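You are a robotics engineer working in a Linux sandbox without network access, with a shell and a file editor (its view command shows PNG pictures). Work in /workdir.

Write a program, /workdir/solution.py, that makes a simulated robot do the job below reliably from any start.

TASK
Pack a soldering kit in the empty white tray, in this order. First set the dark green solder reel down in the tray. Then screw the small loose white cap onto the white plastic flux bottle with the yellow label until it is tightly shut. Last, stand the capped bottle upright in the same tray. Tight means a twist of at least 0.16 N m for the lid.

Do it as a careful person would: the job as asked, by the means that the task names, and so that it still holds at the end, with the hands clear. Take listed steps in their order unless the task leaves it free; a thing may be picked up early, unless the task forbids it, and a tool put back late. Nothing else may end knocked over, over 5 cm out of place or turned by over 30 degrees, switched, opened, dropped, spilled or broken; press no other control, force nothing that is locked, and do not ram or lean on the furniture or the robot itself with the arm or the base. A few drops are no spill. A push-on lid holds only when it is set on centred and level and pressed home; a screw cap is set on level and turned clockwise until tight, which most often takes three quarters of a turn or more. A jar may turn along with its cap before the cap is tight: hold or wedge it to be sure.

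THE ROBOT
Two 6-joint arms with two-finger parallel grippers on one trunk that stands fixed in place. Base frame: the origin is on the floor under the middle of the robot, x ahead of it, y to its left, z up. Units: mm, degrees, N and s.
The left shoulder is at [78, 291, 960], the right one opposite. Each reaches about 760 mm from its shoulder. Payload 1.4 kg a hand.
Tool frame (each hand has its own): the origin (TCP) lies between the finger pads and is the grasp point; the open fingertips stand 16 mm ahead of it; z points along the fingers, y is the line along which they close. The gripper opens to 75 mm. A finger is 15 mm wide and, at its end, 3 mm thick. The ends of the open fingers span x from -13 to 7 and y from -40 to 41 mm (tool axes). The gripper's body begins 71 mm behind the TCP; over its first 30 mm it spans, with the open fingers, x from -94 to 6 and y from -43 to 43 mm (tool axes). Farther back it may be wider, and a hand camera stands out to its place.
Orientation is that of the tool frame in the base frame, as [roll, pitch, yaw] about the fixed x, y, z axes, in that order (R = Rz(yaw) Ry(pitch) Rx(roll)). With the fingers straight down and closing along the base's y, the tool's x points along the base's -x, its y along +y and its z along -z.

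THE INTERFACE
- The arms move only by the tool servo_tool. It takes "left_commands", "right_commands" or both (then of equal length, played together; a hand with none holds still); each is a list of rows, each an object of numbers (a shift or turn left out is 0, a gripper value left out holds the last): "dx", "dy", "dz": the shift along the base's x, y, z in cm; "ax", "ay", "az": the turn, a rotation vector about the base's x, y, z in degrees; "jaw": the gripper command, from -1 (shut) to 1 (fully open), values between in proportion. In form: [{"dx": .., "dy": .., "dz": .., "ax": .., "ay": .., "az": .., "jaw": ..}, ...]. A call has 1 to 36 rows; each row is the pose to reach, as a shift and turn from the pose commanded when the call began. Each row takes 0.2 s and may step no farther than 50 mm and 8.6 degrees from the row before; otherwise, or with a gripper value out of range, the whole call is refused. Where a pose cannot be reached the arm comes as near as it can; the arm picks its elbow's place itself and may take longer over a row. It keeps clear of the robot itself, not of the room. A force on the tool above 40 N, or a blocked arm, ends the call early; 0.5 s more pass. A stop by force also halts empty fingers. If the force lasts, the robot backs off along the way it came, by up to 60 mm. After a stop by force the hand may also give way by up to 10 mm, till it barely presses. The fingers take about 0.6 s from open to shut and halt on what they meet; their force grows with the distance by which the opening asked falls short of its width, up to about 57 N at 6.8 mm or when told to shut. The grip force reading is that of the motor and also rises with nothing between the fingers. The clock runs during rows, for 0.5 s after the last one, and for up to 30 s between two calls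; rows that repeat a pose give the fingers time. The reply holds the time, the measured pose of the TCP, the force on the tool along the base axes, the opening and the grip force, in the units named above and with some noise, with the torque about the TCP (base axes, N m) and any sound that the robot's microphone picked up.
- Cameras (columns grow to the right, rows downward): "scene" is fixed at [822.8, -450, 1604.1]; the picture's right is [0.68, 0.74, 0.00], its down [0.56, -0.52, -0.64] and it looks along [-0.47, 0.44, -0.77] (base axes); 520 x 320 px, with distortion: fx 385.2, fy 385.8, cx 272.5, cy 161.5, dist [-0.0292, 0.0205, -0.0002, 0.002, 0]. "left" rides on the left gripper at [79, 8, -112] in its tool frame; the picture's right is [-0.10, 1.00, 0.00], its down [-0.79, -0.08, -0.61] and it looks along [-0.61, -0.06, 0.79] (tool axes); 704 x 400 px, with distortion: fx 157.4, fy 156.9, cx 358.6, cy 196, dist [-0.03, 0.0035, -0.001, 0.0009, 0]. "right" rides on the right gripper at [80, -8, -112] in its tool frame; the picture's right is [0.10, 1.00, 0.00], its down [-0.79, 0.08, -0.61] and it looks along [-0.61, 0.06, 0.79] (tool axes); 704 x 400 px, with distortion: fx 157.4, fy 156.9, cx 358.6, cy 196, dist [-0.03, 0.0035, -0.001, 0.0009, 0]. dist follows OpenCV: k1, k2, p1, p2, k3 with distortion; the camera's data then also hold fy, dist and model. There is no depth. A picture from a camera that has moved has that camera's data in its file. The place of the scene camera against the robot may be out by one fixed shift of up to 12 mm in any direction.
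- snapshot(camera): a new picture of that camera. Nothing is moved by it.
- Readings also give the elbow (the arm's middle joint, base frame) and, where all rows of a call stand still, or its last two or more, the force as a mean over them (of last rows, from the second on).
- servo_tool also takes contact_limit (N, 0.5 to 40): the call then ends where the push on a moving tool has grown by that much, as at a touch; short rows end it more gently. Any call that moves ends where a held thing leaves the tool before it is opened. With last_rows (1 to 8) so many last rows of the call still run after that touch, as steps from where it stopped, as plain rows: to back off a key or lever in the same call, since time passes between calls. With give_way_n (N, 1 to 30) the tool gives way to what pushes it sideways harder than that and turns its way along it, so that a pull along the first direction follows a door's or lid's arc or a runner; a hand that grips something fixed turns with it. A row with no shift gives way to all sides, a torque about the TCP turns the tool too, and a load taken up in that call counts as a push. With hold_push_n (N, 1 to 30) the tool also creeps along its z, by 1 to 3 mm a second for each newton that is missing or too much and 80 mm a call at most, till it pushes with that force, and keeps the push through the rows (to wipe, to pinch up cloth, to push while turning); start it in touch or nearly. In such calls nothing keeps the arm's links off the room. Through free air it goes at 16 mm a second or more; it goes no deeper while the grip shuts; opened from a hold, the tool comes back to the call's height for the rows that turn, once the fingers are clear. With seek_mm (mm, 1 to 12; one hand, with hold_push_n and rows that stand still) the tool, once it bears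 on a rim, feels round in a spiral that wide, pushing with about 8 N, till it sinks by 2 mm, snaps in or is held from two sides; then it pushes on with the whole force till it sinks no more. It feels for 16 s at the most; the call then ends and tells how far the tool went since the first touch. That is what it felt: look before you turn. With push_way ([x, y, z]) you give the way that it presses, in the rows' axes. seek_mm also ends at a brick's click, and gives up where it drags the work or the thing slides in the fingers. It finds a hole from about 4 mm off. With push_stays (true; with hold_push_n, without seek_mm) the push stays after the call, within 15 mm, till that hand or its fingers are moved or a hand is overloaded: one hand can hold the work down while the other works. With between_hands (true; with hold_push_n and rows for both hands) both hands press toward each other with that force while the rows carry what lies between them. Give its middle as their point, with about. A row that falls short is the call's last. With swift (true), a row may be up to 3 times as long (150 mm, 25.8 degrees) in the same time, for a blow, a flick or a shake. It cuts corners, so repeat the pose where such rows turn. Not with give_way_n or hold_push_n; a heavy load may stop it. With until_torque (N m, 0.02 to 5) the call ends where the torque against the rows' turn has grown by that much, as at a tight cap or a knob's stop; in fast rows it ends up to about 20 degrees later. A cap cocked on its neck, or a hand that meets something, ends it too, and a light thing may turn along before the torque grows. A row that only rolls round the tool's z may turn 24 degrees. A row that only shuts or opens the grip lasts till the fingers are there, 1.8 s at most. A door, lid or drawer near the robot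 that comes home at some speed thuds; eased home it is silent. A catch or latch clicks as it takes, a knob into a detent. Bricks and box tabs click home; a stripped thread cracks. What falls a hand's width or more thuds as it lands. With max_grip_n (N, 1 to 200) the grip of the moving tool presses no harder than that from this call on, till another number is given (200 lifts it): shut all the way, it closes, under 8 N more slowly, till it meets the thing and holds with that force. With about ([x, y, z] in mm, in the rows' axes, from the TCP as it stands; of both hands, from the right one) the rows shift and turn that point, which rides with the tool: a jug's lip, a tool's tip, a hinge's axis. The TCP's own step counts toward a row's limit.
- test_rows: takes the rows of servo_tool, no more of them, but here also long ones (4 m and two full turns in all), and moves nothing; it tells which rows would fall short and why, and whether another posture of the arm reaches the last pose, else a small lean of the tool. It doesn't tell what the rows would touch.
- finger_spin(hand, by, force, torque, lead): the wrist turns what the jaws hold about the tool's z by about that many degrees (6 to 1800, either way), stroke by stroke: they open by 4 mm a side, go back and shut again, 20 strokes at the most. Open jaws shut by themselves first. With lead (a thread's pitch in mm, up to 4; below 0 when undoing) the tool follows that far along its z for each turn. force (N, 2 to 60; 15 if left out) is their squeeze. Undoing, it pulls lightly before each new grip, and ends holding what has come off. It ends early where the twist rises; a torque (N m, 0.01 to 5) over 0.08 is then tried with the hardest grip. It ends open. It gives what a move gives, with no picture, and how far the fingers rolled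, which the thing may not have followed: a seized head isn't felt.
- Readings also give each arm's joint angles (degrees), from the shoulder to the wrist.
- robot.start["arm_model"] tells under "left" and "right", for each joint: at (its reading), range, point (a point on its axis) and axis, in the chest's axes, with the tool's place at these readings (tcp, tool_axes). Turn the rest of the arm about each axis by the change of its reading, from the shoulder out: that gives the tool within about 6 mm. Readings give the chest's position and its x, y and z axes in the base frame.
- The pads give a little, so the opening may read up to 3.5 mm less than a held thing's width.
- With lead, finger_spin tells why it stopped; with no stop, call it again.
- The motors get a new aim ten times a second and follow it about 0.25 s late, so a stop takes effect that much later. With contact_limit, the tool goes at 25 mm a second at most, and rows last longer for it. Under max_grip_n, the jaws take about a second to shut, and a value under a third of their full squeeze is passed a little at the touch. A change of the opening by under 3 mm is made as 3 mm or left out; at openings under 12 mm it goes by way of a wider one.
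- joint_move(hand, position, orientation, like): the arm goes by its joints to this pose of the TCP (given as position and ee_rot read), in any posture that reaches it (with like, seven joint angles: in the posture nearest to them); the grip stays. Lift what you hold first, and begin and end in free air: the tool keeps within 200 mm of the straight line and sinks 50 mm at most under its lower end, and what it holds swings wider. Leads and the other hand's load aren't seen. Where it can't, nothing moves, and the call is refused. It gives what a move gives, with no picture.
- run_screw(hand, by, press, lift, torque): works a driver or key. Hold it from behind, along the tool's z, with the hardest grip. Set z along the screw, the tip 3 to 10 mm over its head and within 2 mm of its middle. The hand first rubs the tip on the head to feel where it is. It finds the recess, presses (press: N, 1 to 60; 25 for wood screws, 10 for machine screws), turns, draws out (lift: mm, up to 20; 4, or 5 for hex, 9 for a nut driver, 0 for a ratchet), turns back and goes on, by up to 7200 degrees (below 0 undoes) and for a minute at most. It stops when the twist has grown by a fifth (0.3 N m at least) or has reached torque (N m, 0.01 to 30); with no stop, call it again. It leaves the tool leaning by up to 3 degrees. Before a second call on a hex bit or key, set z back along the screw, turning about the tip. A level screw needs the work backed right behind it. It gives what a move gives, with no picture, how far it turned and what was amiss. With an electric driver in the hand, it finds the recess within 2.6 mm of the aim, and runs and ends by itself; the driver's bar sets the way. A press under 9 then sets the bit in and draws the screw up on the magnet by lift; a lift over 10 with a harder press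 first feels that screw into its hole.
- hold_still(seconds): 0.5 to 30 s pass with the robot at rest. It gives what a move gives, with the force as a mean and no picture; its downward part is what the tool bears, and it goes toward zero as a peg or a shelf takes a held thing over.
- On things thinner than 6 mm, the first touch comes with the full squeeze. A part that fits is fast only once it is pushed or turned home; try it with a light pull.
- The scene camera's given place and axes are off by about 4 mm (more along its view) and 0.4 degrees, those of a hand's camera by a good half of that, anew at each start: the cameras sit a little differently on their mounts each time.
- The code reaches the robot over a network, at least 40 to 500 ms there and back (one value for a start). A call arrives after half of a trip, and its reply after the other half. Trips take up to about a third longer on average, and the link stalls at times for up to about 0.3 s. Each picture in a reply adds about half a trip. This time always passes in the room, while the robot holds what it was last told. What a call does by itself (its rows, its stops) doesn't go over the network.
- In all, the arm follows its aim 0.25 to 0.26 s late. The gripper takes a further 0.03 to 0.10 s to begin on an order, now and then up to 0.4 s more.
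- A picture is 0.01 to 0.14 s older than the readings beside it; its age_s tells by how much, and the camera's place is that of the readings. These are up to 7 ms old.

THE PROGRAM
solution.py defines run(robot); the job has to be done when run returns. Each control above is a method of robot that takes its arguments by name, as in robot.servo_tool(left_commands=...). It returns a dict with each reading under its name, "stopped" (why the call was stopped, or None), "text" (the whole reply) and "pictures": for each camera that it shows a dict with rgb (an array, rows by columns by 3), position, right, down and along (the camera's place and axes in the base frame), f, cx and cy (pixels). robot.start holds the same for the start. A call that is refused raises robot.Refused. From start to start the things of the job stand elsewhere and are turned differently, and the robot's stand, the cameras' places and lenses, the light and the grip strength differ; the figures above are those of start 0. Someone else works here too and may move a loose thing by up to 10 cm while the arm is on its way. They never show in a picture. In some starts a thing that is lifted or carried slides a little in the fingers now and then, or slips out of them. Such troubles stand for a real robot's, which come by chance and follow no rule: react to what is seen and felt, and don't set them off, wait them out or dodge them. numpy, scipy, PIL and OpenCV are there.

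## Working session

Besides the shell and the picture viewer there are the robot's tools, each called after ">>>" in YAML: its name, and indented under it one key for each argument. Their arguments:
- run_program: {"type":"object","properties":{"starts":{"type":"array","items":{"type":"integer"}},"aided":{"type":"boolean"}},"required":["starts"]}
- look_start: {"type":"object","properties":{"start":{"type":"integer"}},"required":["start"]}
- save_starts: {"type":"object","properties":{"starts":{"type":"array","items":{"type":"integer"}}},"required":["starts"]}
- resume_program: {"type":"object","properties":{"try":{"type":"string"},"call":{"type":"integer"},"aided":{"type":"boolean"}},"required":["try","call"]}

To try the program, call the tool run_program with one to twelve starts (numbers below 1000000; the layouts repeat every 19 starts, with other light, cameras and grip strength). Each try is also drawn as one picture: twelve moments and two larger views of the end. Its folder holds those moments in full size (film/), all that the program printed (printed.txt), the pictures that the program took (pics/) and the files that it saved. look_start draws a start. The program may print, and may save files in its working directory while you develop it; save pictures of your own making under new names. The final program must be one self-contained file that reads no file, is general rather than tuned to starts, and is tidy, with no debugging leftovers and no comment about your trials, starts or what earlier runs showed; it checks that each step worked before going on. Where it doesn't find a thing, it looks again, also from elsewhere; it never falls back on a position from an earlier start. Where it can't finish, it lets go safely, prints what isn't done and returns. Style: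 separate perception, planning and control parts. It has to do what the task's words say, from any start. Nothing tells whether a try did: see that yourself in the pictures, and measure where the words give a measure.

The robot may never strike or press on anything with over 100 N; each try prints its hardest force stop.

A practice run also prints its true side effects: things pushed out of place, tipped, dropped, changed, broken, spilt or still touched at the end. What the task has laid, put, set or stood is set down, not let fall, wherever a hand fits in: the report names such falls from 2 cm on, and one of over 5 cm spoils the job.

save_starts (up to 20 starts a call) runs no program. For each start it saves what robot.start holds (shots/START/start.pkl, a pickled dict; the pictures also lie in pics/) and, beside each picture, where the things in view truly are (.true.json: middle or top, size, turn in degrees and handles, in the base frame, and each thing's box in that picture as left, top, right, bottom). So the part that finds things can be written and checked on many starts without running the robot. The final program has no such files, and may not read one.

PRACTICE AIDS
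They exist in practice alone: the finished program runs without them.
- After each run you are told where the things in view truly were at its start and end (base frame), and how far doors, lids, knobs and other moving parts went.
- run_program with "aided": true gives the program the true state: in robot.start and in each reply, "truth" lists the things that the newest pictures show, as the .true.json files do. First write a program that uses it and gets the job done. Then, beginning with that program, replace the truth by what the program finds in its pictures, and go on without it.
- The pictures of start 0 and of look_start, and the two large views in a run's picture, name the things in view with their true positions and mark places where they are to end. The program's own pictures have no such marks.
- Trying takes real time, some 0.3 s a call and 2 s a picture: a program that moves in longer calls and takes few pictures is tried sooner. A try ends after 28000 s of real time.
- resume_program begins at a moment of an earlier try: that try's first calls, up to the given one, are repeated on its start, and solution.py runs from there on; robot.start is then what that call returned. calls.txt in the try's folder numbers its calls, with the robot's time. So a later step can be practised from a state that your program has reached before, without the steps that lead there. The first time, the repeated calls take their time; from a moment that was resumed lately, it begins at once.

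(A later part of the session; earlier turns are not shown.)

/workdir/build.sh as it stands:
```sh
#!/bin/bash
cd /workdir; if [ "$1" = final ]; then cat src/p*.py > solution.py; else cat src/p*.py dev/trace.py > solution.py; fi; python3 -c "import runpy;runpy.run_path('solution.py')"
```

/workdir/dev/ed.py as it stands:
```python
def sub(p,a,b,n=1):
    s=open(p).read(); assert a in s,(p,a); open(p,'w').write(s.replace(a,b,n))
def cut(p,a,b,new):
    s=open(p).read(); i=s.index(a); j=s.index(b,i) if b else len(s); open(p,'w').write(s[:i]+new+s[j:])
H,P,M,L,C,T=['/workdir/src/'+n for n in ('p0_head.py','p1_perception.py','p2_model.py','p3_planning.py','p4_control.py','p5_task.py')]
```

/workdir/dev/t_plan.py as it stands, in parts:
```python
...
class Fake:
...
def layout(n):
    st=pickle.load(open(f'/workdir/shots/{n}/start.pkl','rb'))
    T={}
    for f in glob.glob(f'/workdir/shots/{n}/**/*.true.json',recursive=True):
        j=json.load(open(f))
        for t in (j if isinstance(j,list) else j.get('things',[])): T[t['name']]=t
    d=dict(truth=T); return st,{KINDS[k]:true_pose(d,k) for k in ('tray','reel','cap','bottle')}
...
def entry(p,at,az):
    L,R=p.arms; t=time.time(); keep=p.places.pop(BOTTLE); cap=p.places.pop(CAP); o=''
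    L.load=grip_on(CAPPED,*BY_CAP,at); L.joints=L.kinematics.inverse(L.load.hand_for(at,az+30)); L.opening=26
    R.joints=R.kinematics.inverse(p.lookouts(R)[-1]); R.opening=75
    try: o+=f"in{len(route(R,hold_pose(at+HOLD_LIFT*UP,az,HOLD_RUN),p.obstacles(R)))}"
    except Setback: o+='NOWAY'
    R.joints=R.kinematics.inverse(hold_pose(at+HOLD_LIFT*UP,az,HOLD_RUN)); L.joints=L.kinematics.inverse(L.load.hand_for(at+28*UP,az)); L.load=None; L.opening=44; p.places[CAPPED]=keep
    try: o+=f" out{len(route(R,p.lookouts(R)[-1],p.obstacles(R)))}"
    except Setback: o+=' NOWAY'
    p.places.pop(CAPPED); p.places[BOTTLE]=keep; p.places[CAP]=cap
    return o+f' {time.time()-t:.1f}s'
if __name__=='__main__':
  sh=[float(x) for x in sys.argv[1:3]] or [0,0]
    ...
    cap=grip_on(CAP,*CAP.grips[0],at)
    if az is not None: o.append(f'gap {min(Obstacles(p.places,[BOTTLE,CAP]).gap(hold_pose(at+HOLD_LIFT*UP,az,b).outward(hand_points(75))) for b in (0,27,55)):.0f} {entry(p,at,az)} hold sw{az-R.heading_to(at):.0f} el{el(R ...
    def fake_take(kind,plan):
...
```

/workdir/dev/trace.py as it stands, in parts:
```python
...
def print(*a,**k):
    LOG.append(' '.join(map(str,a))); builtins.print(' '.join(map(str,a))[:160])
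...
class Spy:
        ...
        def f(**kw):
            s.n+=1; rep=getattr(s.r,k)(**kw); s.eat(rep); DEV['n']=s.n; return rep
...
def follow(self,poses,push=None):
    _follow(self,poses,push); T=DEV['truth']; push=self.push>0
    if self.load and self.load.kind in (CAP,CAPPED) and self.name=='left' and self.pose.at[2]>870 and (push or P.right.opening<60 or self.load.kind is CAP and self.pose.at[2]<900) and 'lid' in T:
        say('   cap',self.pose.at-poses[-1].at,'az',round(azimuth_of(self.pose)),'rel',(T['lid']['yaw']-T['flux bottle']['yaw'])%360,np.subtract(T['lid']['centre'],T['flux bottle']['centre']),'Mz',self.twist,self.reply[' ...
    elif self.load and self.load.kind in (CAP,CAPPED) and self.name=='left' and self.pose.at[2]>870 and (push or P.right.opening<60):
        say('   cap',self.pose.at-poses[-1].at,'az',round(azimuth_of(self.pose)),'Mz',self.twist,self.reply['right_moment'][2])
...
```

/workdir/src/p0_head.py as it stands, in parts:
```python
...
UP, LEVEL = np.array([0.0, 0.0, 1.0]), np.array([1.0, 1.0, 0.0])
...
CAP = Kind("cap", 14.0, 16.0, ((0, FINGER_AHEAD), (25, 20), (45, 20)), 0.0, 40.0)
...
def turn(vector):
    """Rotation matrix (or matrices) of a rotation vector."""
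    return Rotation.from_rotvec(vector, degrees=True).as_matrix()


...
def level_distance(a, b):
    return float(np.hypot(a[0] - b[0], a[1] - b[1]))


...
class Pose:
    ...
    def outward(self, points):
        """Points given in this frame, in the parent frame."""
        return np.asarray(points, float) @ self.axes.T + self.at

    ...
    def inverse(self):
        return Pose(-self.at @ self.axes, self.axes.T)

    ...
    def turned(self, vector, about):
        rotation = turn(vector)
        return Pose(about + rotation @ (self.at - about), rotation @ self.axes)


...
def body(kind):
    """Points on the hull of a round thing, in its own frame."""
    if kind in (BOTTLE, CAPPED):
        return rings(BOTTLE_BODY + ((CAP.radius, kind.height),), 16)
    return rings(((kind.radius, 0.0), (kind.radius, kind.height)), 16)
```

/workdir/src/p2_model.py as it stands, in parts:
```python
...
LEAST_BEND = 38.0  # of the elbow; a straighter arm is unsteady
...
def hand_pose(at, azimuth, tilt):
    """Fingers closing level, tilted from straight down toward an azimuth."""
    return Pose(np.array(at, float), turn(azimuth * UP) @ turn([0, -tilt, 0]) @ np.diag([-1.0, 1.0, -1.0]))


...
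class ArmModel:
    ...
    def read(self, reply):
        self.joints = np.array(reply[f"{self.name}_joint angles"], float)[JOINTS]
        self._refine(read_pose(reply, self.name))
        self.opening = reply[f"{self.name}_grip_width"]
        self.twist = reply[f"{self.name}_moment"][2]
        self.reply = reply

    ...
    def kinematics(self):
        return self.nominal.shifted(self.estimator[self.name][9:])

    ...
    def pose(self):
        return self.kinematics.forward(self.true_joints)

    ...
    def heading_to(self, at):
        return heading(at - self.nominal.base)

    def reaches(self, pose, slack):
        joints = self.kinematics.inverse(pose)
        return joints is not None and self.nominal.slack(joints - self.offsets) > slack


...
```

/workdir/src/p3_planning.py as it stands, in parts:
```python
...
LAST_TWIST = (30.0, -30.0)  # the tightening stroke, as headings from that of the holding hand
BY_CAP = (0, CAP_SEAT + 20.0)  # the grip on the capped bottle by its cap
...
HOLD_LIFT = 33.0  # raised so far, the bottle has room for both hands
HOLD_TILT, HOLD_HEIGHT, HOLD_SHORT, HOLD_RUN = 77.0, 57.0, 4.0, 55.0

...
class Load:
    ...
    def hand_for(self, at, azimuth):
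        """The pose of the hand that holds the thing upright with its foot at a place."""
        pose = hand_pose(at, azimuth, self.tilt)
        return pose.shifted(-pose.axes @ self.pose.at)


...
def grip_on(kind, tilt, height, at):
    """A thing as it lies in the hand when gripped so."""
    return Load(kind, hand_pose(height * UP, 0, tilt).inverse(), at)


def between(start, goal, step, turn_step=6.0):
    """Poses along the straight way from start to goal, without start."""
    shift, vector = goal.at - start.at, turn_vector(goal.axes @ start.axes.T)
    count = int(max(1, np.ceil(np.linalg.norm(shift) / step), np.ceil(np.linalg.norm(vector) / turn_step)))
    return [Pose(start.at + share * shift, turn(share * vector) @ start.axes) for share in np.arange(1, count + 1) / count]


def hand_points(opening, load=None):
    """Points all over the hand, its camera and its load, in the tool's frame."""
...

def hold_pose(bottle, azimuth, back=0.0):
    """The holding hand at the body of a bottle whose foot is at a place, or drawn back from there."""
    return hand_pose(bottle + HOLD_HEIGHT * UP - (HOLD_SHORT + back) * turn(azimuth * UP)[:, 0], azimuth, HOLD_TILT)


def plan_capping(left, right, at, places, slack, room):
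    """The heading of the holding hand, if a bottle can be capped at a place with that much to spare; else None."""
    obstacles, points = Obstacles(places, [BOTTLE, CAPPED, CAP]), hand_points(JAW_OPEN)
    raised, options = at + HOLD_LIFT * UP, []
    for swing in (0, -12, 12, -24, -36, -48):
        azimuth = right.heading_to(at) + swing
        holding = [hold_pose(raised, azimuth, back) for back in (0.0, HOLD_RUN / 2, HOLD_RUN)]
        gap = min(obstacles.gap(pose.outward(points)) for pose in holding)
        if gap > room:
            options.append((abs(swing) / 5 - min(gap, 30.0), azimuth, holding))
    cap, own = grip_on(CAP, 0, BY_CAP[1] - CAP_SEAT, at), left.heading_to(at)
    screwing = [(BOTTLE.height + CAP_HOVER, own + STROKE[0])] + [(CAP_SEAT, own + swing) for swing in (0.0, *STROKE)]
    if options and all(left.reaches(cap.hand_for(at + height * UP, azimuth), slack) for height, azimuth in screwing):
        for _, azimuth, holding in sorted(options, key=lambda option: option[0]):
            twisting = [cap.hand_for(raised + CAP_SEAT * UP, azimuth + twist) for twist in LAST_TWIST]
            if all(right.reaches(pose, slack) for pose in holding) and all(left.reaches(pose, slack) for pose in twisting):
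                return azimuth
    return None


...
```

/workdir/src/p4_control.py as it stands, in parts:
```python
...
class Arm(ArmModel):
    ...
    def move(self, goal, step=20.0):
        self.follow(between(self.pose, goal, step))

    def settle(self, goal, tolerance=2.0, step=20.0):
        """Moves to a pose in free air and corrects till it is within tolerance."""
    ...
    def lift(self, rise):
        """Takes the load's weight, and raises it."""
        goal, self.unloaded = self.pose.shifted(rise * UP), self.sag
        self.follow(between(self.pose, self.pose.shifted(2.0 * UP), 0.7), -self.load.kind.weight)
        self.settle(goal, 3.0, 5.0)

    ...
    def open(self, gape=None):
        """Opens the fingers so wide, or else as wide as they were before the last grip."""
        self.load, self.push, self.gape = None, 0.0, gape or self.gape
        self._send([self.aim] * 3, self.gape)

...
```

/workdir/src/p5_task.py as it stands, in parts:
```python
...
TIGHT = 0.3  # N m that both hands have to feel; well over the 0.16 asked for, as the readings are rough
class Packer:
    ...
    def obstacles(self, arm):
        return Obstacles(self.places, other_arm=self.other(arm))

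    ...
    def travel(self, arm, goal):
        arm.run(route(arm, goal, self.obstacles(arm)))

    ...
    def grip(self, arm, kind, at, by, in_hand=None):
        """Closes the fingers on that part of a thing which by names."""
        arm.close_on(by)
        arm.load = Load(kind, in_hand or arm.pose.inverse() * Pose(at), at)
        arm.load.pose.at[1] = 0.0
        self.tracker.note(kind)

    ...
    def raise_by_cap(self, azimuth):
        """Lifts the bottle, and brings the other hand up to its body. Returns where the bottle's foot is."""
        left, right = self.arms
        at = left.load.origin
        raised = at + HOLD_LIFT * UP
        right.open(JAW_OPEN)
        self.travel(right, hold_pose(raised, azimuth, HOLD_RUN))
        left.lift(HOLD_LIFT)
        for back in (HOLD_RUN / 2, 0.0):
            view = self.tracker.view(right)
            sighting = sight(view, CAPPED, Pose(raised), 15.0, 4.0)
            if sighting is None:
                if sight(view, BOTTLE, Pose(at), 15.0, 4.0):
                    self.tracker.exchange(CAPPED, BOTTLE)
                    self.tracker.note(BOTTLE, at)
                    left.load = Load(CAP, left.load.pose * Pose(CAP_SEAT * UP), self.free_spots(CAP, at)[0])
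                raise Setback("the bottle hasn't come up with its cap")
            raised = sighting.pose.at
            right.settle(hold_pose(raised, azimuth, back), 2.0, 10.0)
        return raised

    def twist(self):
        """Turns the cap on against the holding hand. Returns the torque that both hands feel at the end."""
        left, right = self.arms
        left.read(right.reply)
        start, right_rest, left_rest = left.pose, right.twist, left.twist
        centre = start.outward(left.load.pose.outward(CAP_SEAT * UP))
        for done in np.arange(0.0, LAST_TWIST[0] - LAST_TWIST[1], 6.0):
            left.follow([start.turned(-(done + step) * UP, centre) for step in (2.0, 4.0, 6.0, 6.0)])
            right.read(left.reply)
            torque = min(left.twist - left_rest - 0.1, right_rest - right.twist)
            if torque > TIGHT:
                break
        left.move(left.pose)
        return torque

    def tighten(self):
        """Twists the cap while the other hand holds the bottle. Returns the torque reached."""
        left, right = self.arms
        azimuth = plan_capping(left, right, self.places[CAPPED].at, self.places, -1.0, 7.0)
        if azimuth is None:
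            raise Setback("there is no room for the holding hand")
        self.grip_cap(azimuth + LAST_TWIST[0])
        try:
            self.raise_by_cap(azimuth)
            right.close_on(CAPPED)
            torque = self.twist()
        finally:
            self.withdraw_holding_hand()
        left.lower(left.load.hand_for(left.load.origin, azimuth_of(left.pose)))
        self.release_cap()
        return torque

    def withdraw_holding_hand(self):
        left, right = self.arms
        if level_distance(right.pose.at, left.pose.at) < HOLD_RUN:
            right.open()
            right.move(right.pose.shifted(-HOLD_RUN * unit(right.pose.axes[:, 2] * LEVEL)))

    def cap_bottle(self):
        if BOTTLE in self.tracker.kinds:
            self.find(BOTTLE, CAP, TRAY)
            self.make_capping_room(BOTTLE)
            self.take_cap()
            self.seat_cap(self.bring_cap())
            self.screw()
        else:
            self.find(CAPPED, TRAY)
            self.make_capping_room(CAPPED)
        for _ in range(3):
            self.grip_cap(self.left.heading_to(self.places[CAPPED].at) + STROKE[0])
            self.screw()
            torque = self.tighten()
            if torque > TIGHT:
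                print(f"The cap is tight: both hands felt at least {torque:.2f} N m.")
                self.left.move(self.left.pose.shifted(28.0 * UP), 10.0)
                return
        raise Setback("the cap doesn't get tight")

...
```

```bash
cd /workdir && cat > /tmp/r.py <<'E'
exec(open('/workdir/dev/t_plan.py').read().replace("__name__=='__main__'","False"))
st,pl=layout(17); p=Packer(Fake(st)); L,R=p.arms; E=p.tracker.estimator
for a,x in zip(p.arms,(-25,-25)): E.state[E.slots[a.name].start+9]=x; E.state[E.slots[a.name].start+3]=x/4.2
def sl(a,pose):
    j=a.kinematics.inverse(pose)
    if j is None: return 'none'
    j=j-a.offsets; m=np.r_[np.minimum(j-a.nominal.limits[0],a.nominal.limits[1]-j)]; m[2]=j[2]-LEAST_BEND; return f'J{m.argmin()+1}:{m.min():.0f}'
for x in (456,466):
  for y in range(160,320,20):
    at=np.array([x,y,750.]); cap=grip_on(CAP,0,20,at); own=L.heading_to(at); az=R.heading_to(at)
    print(x,y,[sl(L,cap.hand_for(at+h*UP,own+s)) for h,s in ((148,85),(117,85),(117,0),(117,-35))],[sl(L,cap.hand_for(at+150*UP,az+t)) for t in LAST_TWIST],[sl(R,hold_pose(at+33*UP,az,b)) for b in (0,55)],round(az-own))
E
python3 /tmp/r.py
```

```text
456 160 ['J4:5', 'J4:12', 'J4:2', 'J4:5'] ['J4:7', 'J4:-3'] ['J4:45', 'J4:36'] 69
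456 180 ['J4:6', 'J4:13', 'J4:4', 'J4:6'] ['J4:7', 'J4:-2'] ['J4:48', 'J4:38'] 67
456 200 ['J4:7', 'J4:14', 'J4:6', 'J4:8'] ['J4:8', 'J4:-0'] ['J4:51', 'J4:41'] 66
456 220 ['J4:8', 'J4:15', 'J4:7', 'J4:9'] ['J4:9', 'J4:1'] ['J3:46', 'J4:44'] 64
456 240 ['J4:9', 'J4:15', 'J4:8', 'J4:9'] ['J4:9', 'J4:2'] ['J3:40', 'J4:46'] 62
456 260 ['J4:9', 'J4:15', 'J4:8', 'J4:10'] ['J4:9', 'J4:2'] ['J3:33', 'J4:49'] 61
456 280 ['J4:9', 'J4:16', 'J4:9', 'J4:10'] ['J4:9', 'J4:2'] ['J3:25', 'J3:49'] 59
456 300 ['J4:9', 'J4:16', 'J4:9', 'J4:10'] ['J4:9', 'J4:2'] ['J3:16', 'J3:43'] 57
466 160 ['J4:3', 'J4:10', 'J4:-2', 'J4:2'] ['J4:5', 'J4:-8'] ['J4:46', 'J4:37'] 68
466 180 ['J4:4', 'J4:11', 'J4:1', 'J4:4'] ['J4:6', 'J4:-5'] ['J4:49', 'J4:39'] 66
466 200 ['J4:5', 'J4:12', 'J4:3', 'J4:5'] ['J4:6', 'J4:-4'] ['J3:50', 'J4:42'] 65
466 220 ['J4:6', 'J4:13', 'J4:4', 'J4:6'] ['J4:7', 'J4:-2'] ['J3:44', 'J4:45'] 63
466 240 ['J4:7', 'J4:13', 'J4:5', 'J4:7'] ['J4:7', 'J4:-1'] ['J3:37', 'J4:47'] 61
466 260 ['J4:7', 'J4:14', 'J4:6', 'J4:8'] ['J4:7', 'J4:-1'] ['J3:30', 'J4:50'] 60
466 280 ['J4:7', 'J4:14', 'J4:6', 'J4:8'] ['J4:7', 'J4:-1'] ['J3:22', 'J3:47'] 58
466 300 ['J4:8', 'J4:14', 'J4:6', 'J4:8'] ['J4:7', 'J4:-1'] ['J3:12', 'J3:40'] 56
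```

```bash
cd /workdir && python3 - <<'E'
exec(open('dev/ed.py').read())
sub(L,"""        gap = min(obstacles.gap(pose.outward(points)) for pose in holding)
""","""        entry = hold_pose(raised + 60.0 * UP, azimuth, 2 * HOLD_RUN)
        gap = min(obstacles.gap(pose.outward(points)) for pose in holding + [entry])
""")
sub(L,"azimuth + twist) for twist in LAST_TWIST]","azimuth + twist) for twist in (LAST_TWIST[0], 0.0)]")
sub(T,"""            left.follow([start.turned(-(done + step) * UP, centre) for step in (2.0, 4.0, 6.0, 6.0)])
            right.read(left.reply)
            torque = min(left.twist - left_rest - 0.1, right_rest - right.twist)
            if torque > TIGHT:
                break""","""            left.follow([start.turned(-(done + step) * UP, centre) for step in (2.0, 4.0, 6.0, 6.0)])
            right.read(left.reply)
            torque = min(left.twist - left_rest - 0.1, right_rest - right.twist)
            if torque > TIGHT or not left.reaches(start.turned(-(done + 12.0) * UP, centre), 0.0):
                break""")
E
./build.sh; export OMP_NUM_THREADS=1; (python3 dev/t_plan.py -25 -25 > /tmp/a.txt 2>&1 & python3 dev/t_plan.py 25 25 > /tmp/b.txt 2>&1; wait;python3 dev/t_plan.py -25 25 > /tmp/c.txt 2>&1 & python3 dev/t_plan.py 10 -25 > /tmp/d.txt 2>&1; wait); for f in a b c d; do python3 - /tmp/$f.txt <<'E'
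import sys,re
for l in open(sys.argv[1]):
    print(l.split()[0]+':'+','.join(re.findall(r'bott . |cap [lr] |moved \d+|NO\w+|no place|gap \d+|hold sw-?\d+|\d+\.\ds(?<!0\.\ds)',l)).replace('moved ','').replace('hold ','').replace(' ',''),end='  ')
print('\n')
E
done
```

```text
0:gap50,sw0  1:gap97,sw0  2:capl,60,bottl,49,gap54,sw0  3:bottl,53,gap60,sw0  4:bottl,31,gap50,sw0  5:bottl,16,gap44,sw0  6:bottl,32,gap68,sw0  7:bottl,109,gap48,sw0  8:bottl,35,gap69,sw0  9:bottl,66,gap83,sw0,capl,116  10:gap56,sw0  11:bottl,77,gap32,sw-12  12:bottl,60,gap43,2.5s,sw-24  13:bottl,93,gap79,sw0  14:bottl,34,gap59,sw0  15:bottl,193,gap76,sw0  16:gap50,sw0  17:bottl,136,gap100,sw0  18:bottl,35,gap19,sw0  

0:gap50,sw0  1:gap97,sw0  2:gap56,sw-12  3:gap50,sw0  4:gap50,sw0  5:gap32,sw0  6:gap56,sw0  7:gap59,sw-36,capl,62  8:gap56,sw-12  9:gap56,sw0  10:gap56,sw0  11:gap28,sw-24  12:gap50,NOWAY,6.9s,sw-48  13:gap29,sw0  14:gap43,sw0  15:bottl,60,gap30,sw-24  16:gap50,sw0  17:bottl,59,gap33,sw0  18:gap45,sw-24  

0:gap50,sw0  1:gap97,sw0  2:capl,60,bottl,49,gap54,sw0  3:bottl,53,gap60,sw0  4:bottl,31,gap50,sw0  5:bottl,17,gap34,sw0  6:bottl,32,gap68,sw0  7:bottl,109,gap48,sw0  8:bottl,49,gap64,sw0  9:bottl,66,gap83,sw0,capl,116  10:gap56,sw0  11:bottl,77,gap32,sw-12  12:bottl,162,gap32,sw0  13:bottl,93,gap79,sw0  14:bottl,34,gap59,sw0  15:bottl,193,gap76,sw0  16:gap50,sw0  17:bottl,136,gap100,sw0  18:bottl,211,gap100,sw0  

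0:gap50,sw0  1:gap97,sw0  2:gap56,sw-12  3:bottl,10,gap50,sw0  4:gap50,sw0  5:gap32,sw0  6:gap56,sw0  7:gap59,5.5s,sw-36,capl,41  8:gap52,sw0  9:bottl,16,gap58,sw0  10:gap56,sw0  11:gap28,sw-24  12:bottl,11,gap50,6.3s,sw-48  13:gap29,sw0  14:gap43,sw0  15:bottl,60,gap30,sw-24  16:gap50,sw0  17:bottl,81,gap37,sw0  18:gap45,sw-24  
```

```bash
cd /workdir && python3 - <<'E'
exec(open('dev/ed.py').read())
cut(L,"def hold_pose(","def plan_capping",'''def hold_way(bottle, azimuth):
    """The holding hand's poses on its way in to a bottle whose foot is at a place. The last one is the grip."""
    ahead = turn(azimuth * UP)[:, 0]
    return [hand_pose(bottle + (HOLD_HEIGHT + rise) * UP - back * ahead, azimuth, HOLD_TILT) for back, rise in HOLD_WAY]


''')
sub(L,"HOLD_TILT, HOLD_HEIGHT, HOLD_SHORT, HOLD_RUN = 77.0, 57.0, 4.0, 55.0","HOLD_TILT, HOLD_HEIGHT = 77.0, 57.0\nHOLD_WAY = ((114.0, 60.0), (59.0, 0.0), (31.0, 0.0), (4.0, 0.0))  # the holding hand so far back from the bottle and so far up")
sub(L,"""        holding = [hold_pose(raised, azimuth, back) for back in (0.0, HOLD_RUN / 2, HOLD_RUN)]
        entry = hold_pose(raised + 60.0 * UP, azimuth, 2 * HOLD_RUN)
        gap = min(obstacles.gap(pose.outward(points)) for pose in holding + [entry])
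""","""        holding = hold_way(raised, azimuth)
        gap = min(obstacles.gap(pose.outward(points)) for pose in holding + between(*holding[:2], 30.0))
""")
sub(T,"""        self.travel(right, hold_pose(raised, azimuth, HOLD_RUN))
        left.lift(HOLD_LIFT)
        for back in (HOLD_RUN / 2, 0.0):""","""        self.travel(right, hold_way(raised, azimuth)[0])
        left.lift(HOLD_LIFT)
        right.move(hold_way(raised, azimuth)[1], 10.0)
        for stage in (2, 3):""")
sub(T,"right.settle(hold_pose(raised, azimuth, back), 2.0, 10.0)\n        return raised\n","right.settle(hold_way(raised, azimuth)[stage], 2.0, 10.0)\n")
sub(T," up to its body. Returns where the bottle's foot is."," up to its body.")
sub(T,"            self.withdraw_holding_hand()","            self.withdraw_holding_hand(azimuth)")
cut(T,"    def withdraw_holding_hand","    def cap_bottle",'''    def withdraw_holding_hand(self, azimuth):
        left, right = self.arms
        if level_distance(right.pose.at, left.pose.at) < HOLD_WAY[0][0] - 15.0:
            right.open()
            for pose in hold_way(left.pose.at - BY_CAP[1] * UP, azimuth)[1::-1]:
                right.move(pose, 12.0)

''')
s=open('dev/t_plan.py').read()
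s=s.replace("hold_pose(at+HOLD_LIFT*UP,az,HOLD_RUN)","hold_way(at+HOLD_LIFT*UP,az)[0]").replace("hold_pose(at+HOLD_LIFT*UP,az,b).outward(hand_points(75))) for b in (0,27,55))","b.outward(hand_points(75))) for b in hold_way(at+HOLD_LIFT*UP,az))").replace("hold_pose(at+30*UP,az)","hold_way(at+30*UP,az)[-1]")
open('dev/t_plan.py','w').write(s)
E
cat > dev/stress.sh <<'F'
export OMP_NUM_THREADS=1; (python3 dev/t_plan.py -25 -25 > /tmp/a.txt 2>&1 & python3 dev/t_plan.py 25 25 > /tmp/b.txt 2>&1; wait;python3 dev/t_plan.py -25 25 > /tmp/c.txt 2>&1 & python3 dev/t_plan.py 10 -25 > /tmp/d.txt 2>&1; wait); for f in a b c d; do python3 - /tmp/$f.txt <<'E'
import sys,re
for l in open(sys.argv[1]):
    print(l.split()[0]+':'+','.join(re.findall(r'bott . |cap [lr] |moved \d+|NO\w+|no place|gap \d+|hold sw-?\d+|\w+Error|\d+\.\ds(?<!0\.\ds)',l)).replace('moved ','').replace('hold ','').replace(' ',''),end='  ')
print('\n')
E
done
F
./build.sh; bash dev/stress.sh
```

```text
0:gap50,sw0  1:gap64,sw0  2:capl,85,bottl,76,gap56,sw0,NONE,0,NONE  3:bottl,53,gap60,sw0  4:bottl,31,gap50,sw0  5:bottl,16,gap44,sw0  6:bottl,32,gap68,sw0  7:bottl,124,gap45,sw0  8:bottl,35,gap45,sw0  9:bottl,66,gap83,sw0,capl,116  10:gap56,sw0  11:bottl,77,gap32,sw-12  12:bottl,60,gap28,sw-24  13:bottl,93,gap73,sw0  14:bottl,34,gap48,sw0  15:bottl,193,gap56,sw0  16:gap50,sw0  17:bottl,136,gap94,sw0  18:bottl,35,gap19,sw0  

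0:gap50,sw0  1:gap64,sw0  2:gap56,sw-12  3:gap50,sw0  4:gap50,sw0  5:gap32,sw0  6:gap56,sw0  7:gap53,sw-36,capl,62  8:gap20,sw-12  9:gap56,sw0  10:gap56,sw0  11:gap28,sw-24  12:gap50,2.8s,sw-48  13:gap53,sw-12  14:gap43,sw0  15:bottl,60,gap30,sw-24  16:gap50,sw0  17:bottl,59,gap33,sw0  18:gap45,sw-24  

0:gap50,sw0  1:gap64,sw0  2:capl,85,bottl,76,gap56,sw0,NONE,0,NONE  3:bottl,53,gap60,sw0  4:bottl,31,gap50,sw0  5:bottl,17,gap34,sw0  6:bottl,32,gap68,sw0  7:bottl,124,gap45,sw0  8:bottl,49,gap58,sw0  9:bottl,66,gap83,sw0,capl,116  10:gap56,sw0  11:bottl,77,gap32,sw-12  12:bottl,165,gap32,sw0  13:bottl,93,gap73,sw0  14:bottl,34,gap48,sw0  15:bottl,193,gap56,sw0  16:gap50,sw0  17:bottl,136,gap94,sw0  18:bottl,211,gap90,sw0  

0:gap50,sw0  1:gap64,sw0  2:gap56,sw-12  3:bottl,10,gap50,sw0  4:gap50,sw0  5:gap32,sw0  6:gap56,sw0  7:gap53,sw-36,capl,41  8:gap52,sw0  9:bottl,16,gap58,sw0  10:gap56,sw0  11:gap28,sw-24  12:bottl,11,gap50,2.0s,sw-48  13:gap53,sw-12  14:gap43,sw0  15:bottl,60,gap30,sw-24  16:gap50,sw0  17:bottl,81,gap37,sw0  18:gap45,sw-24  
```

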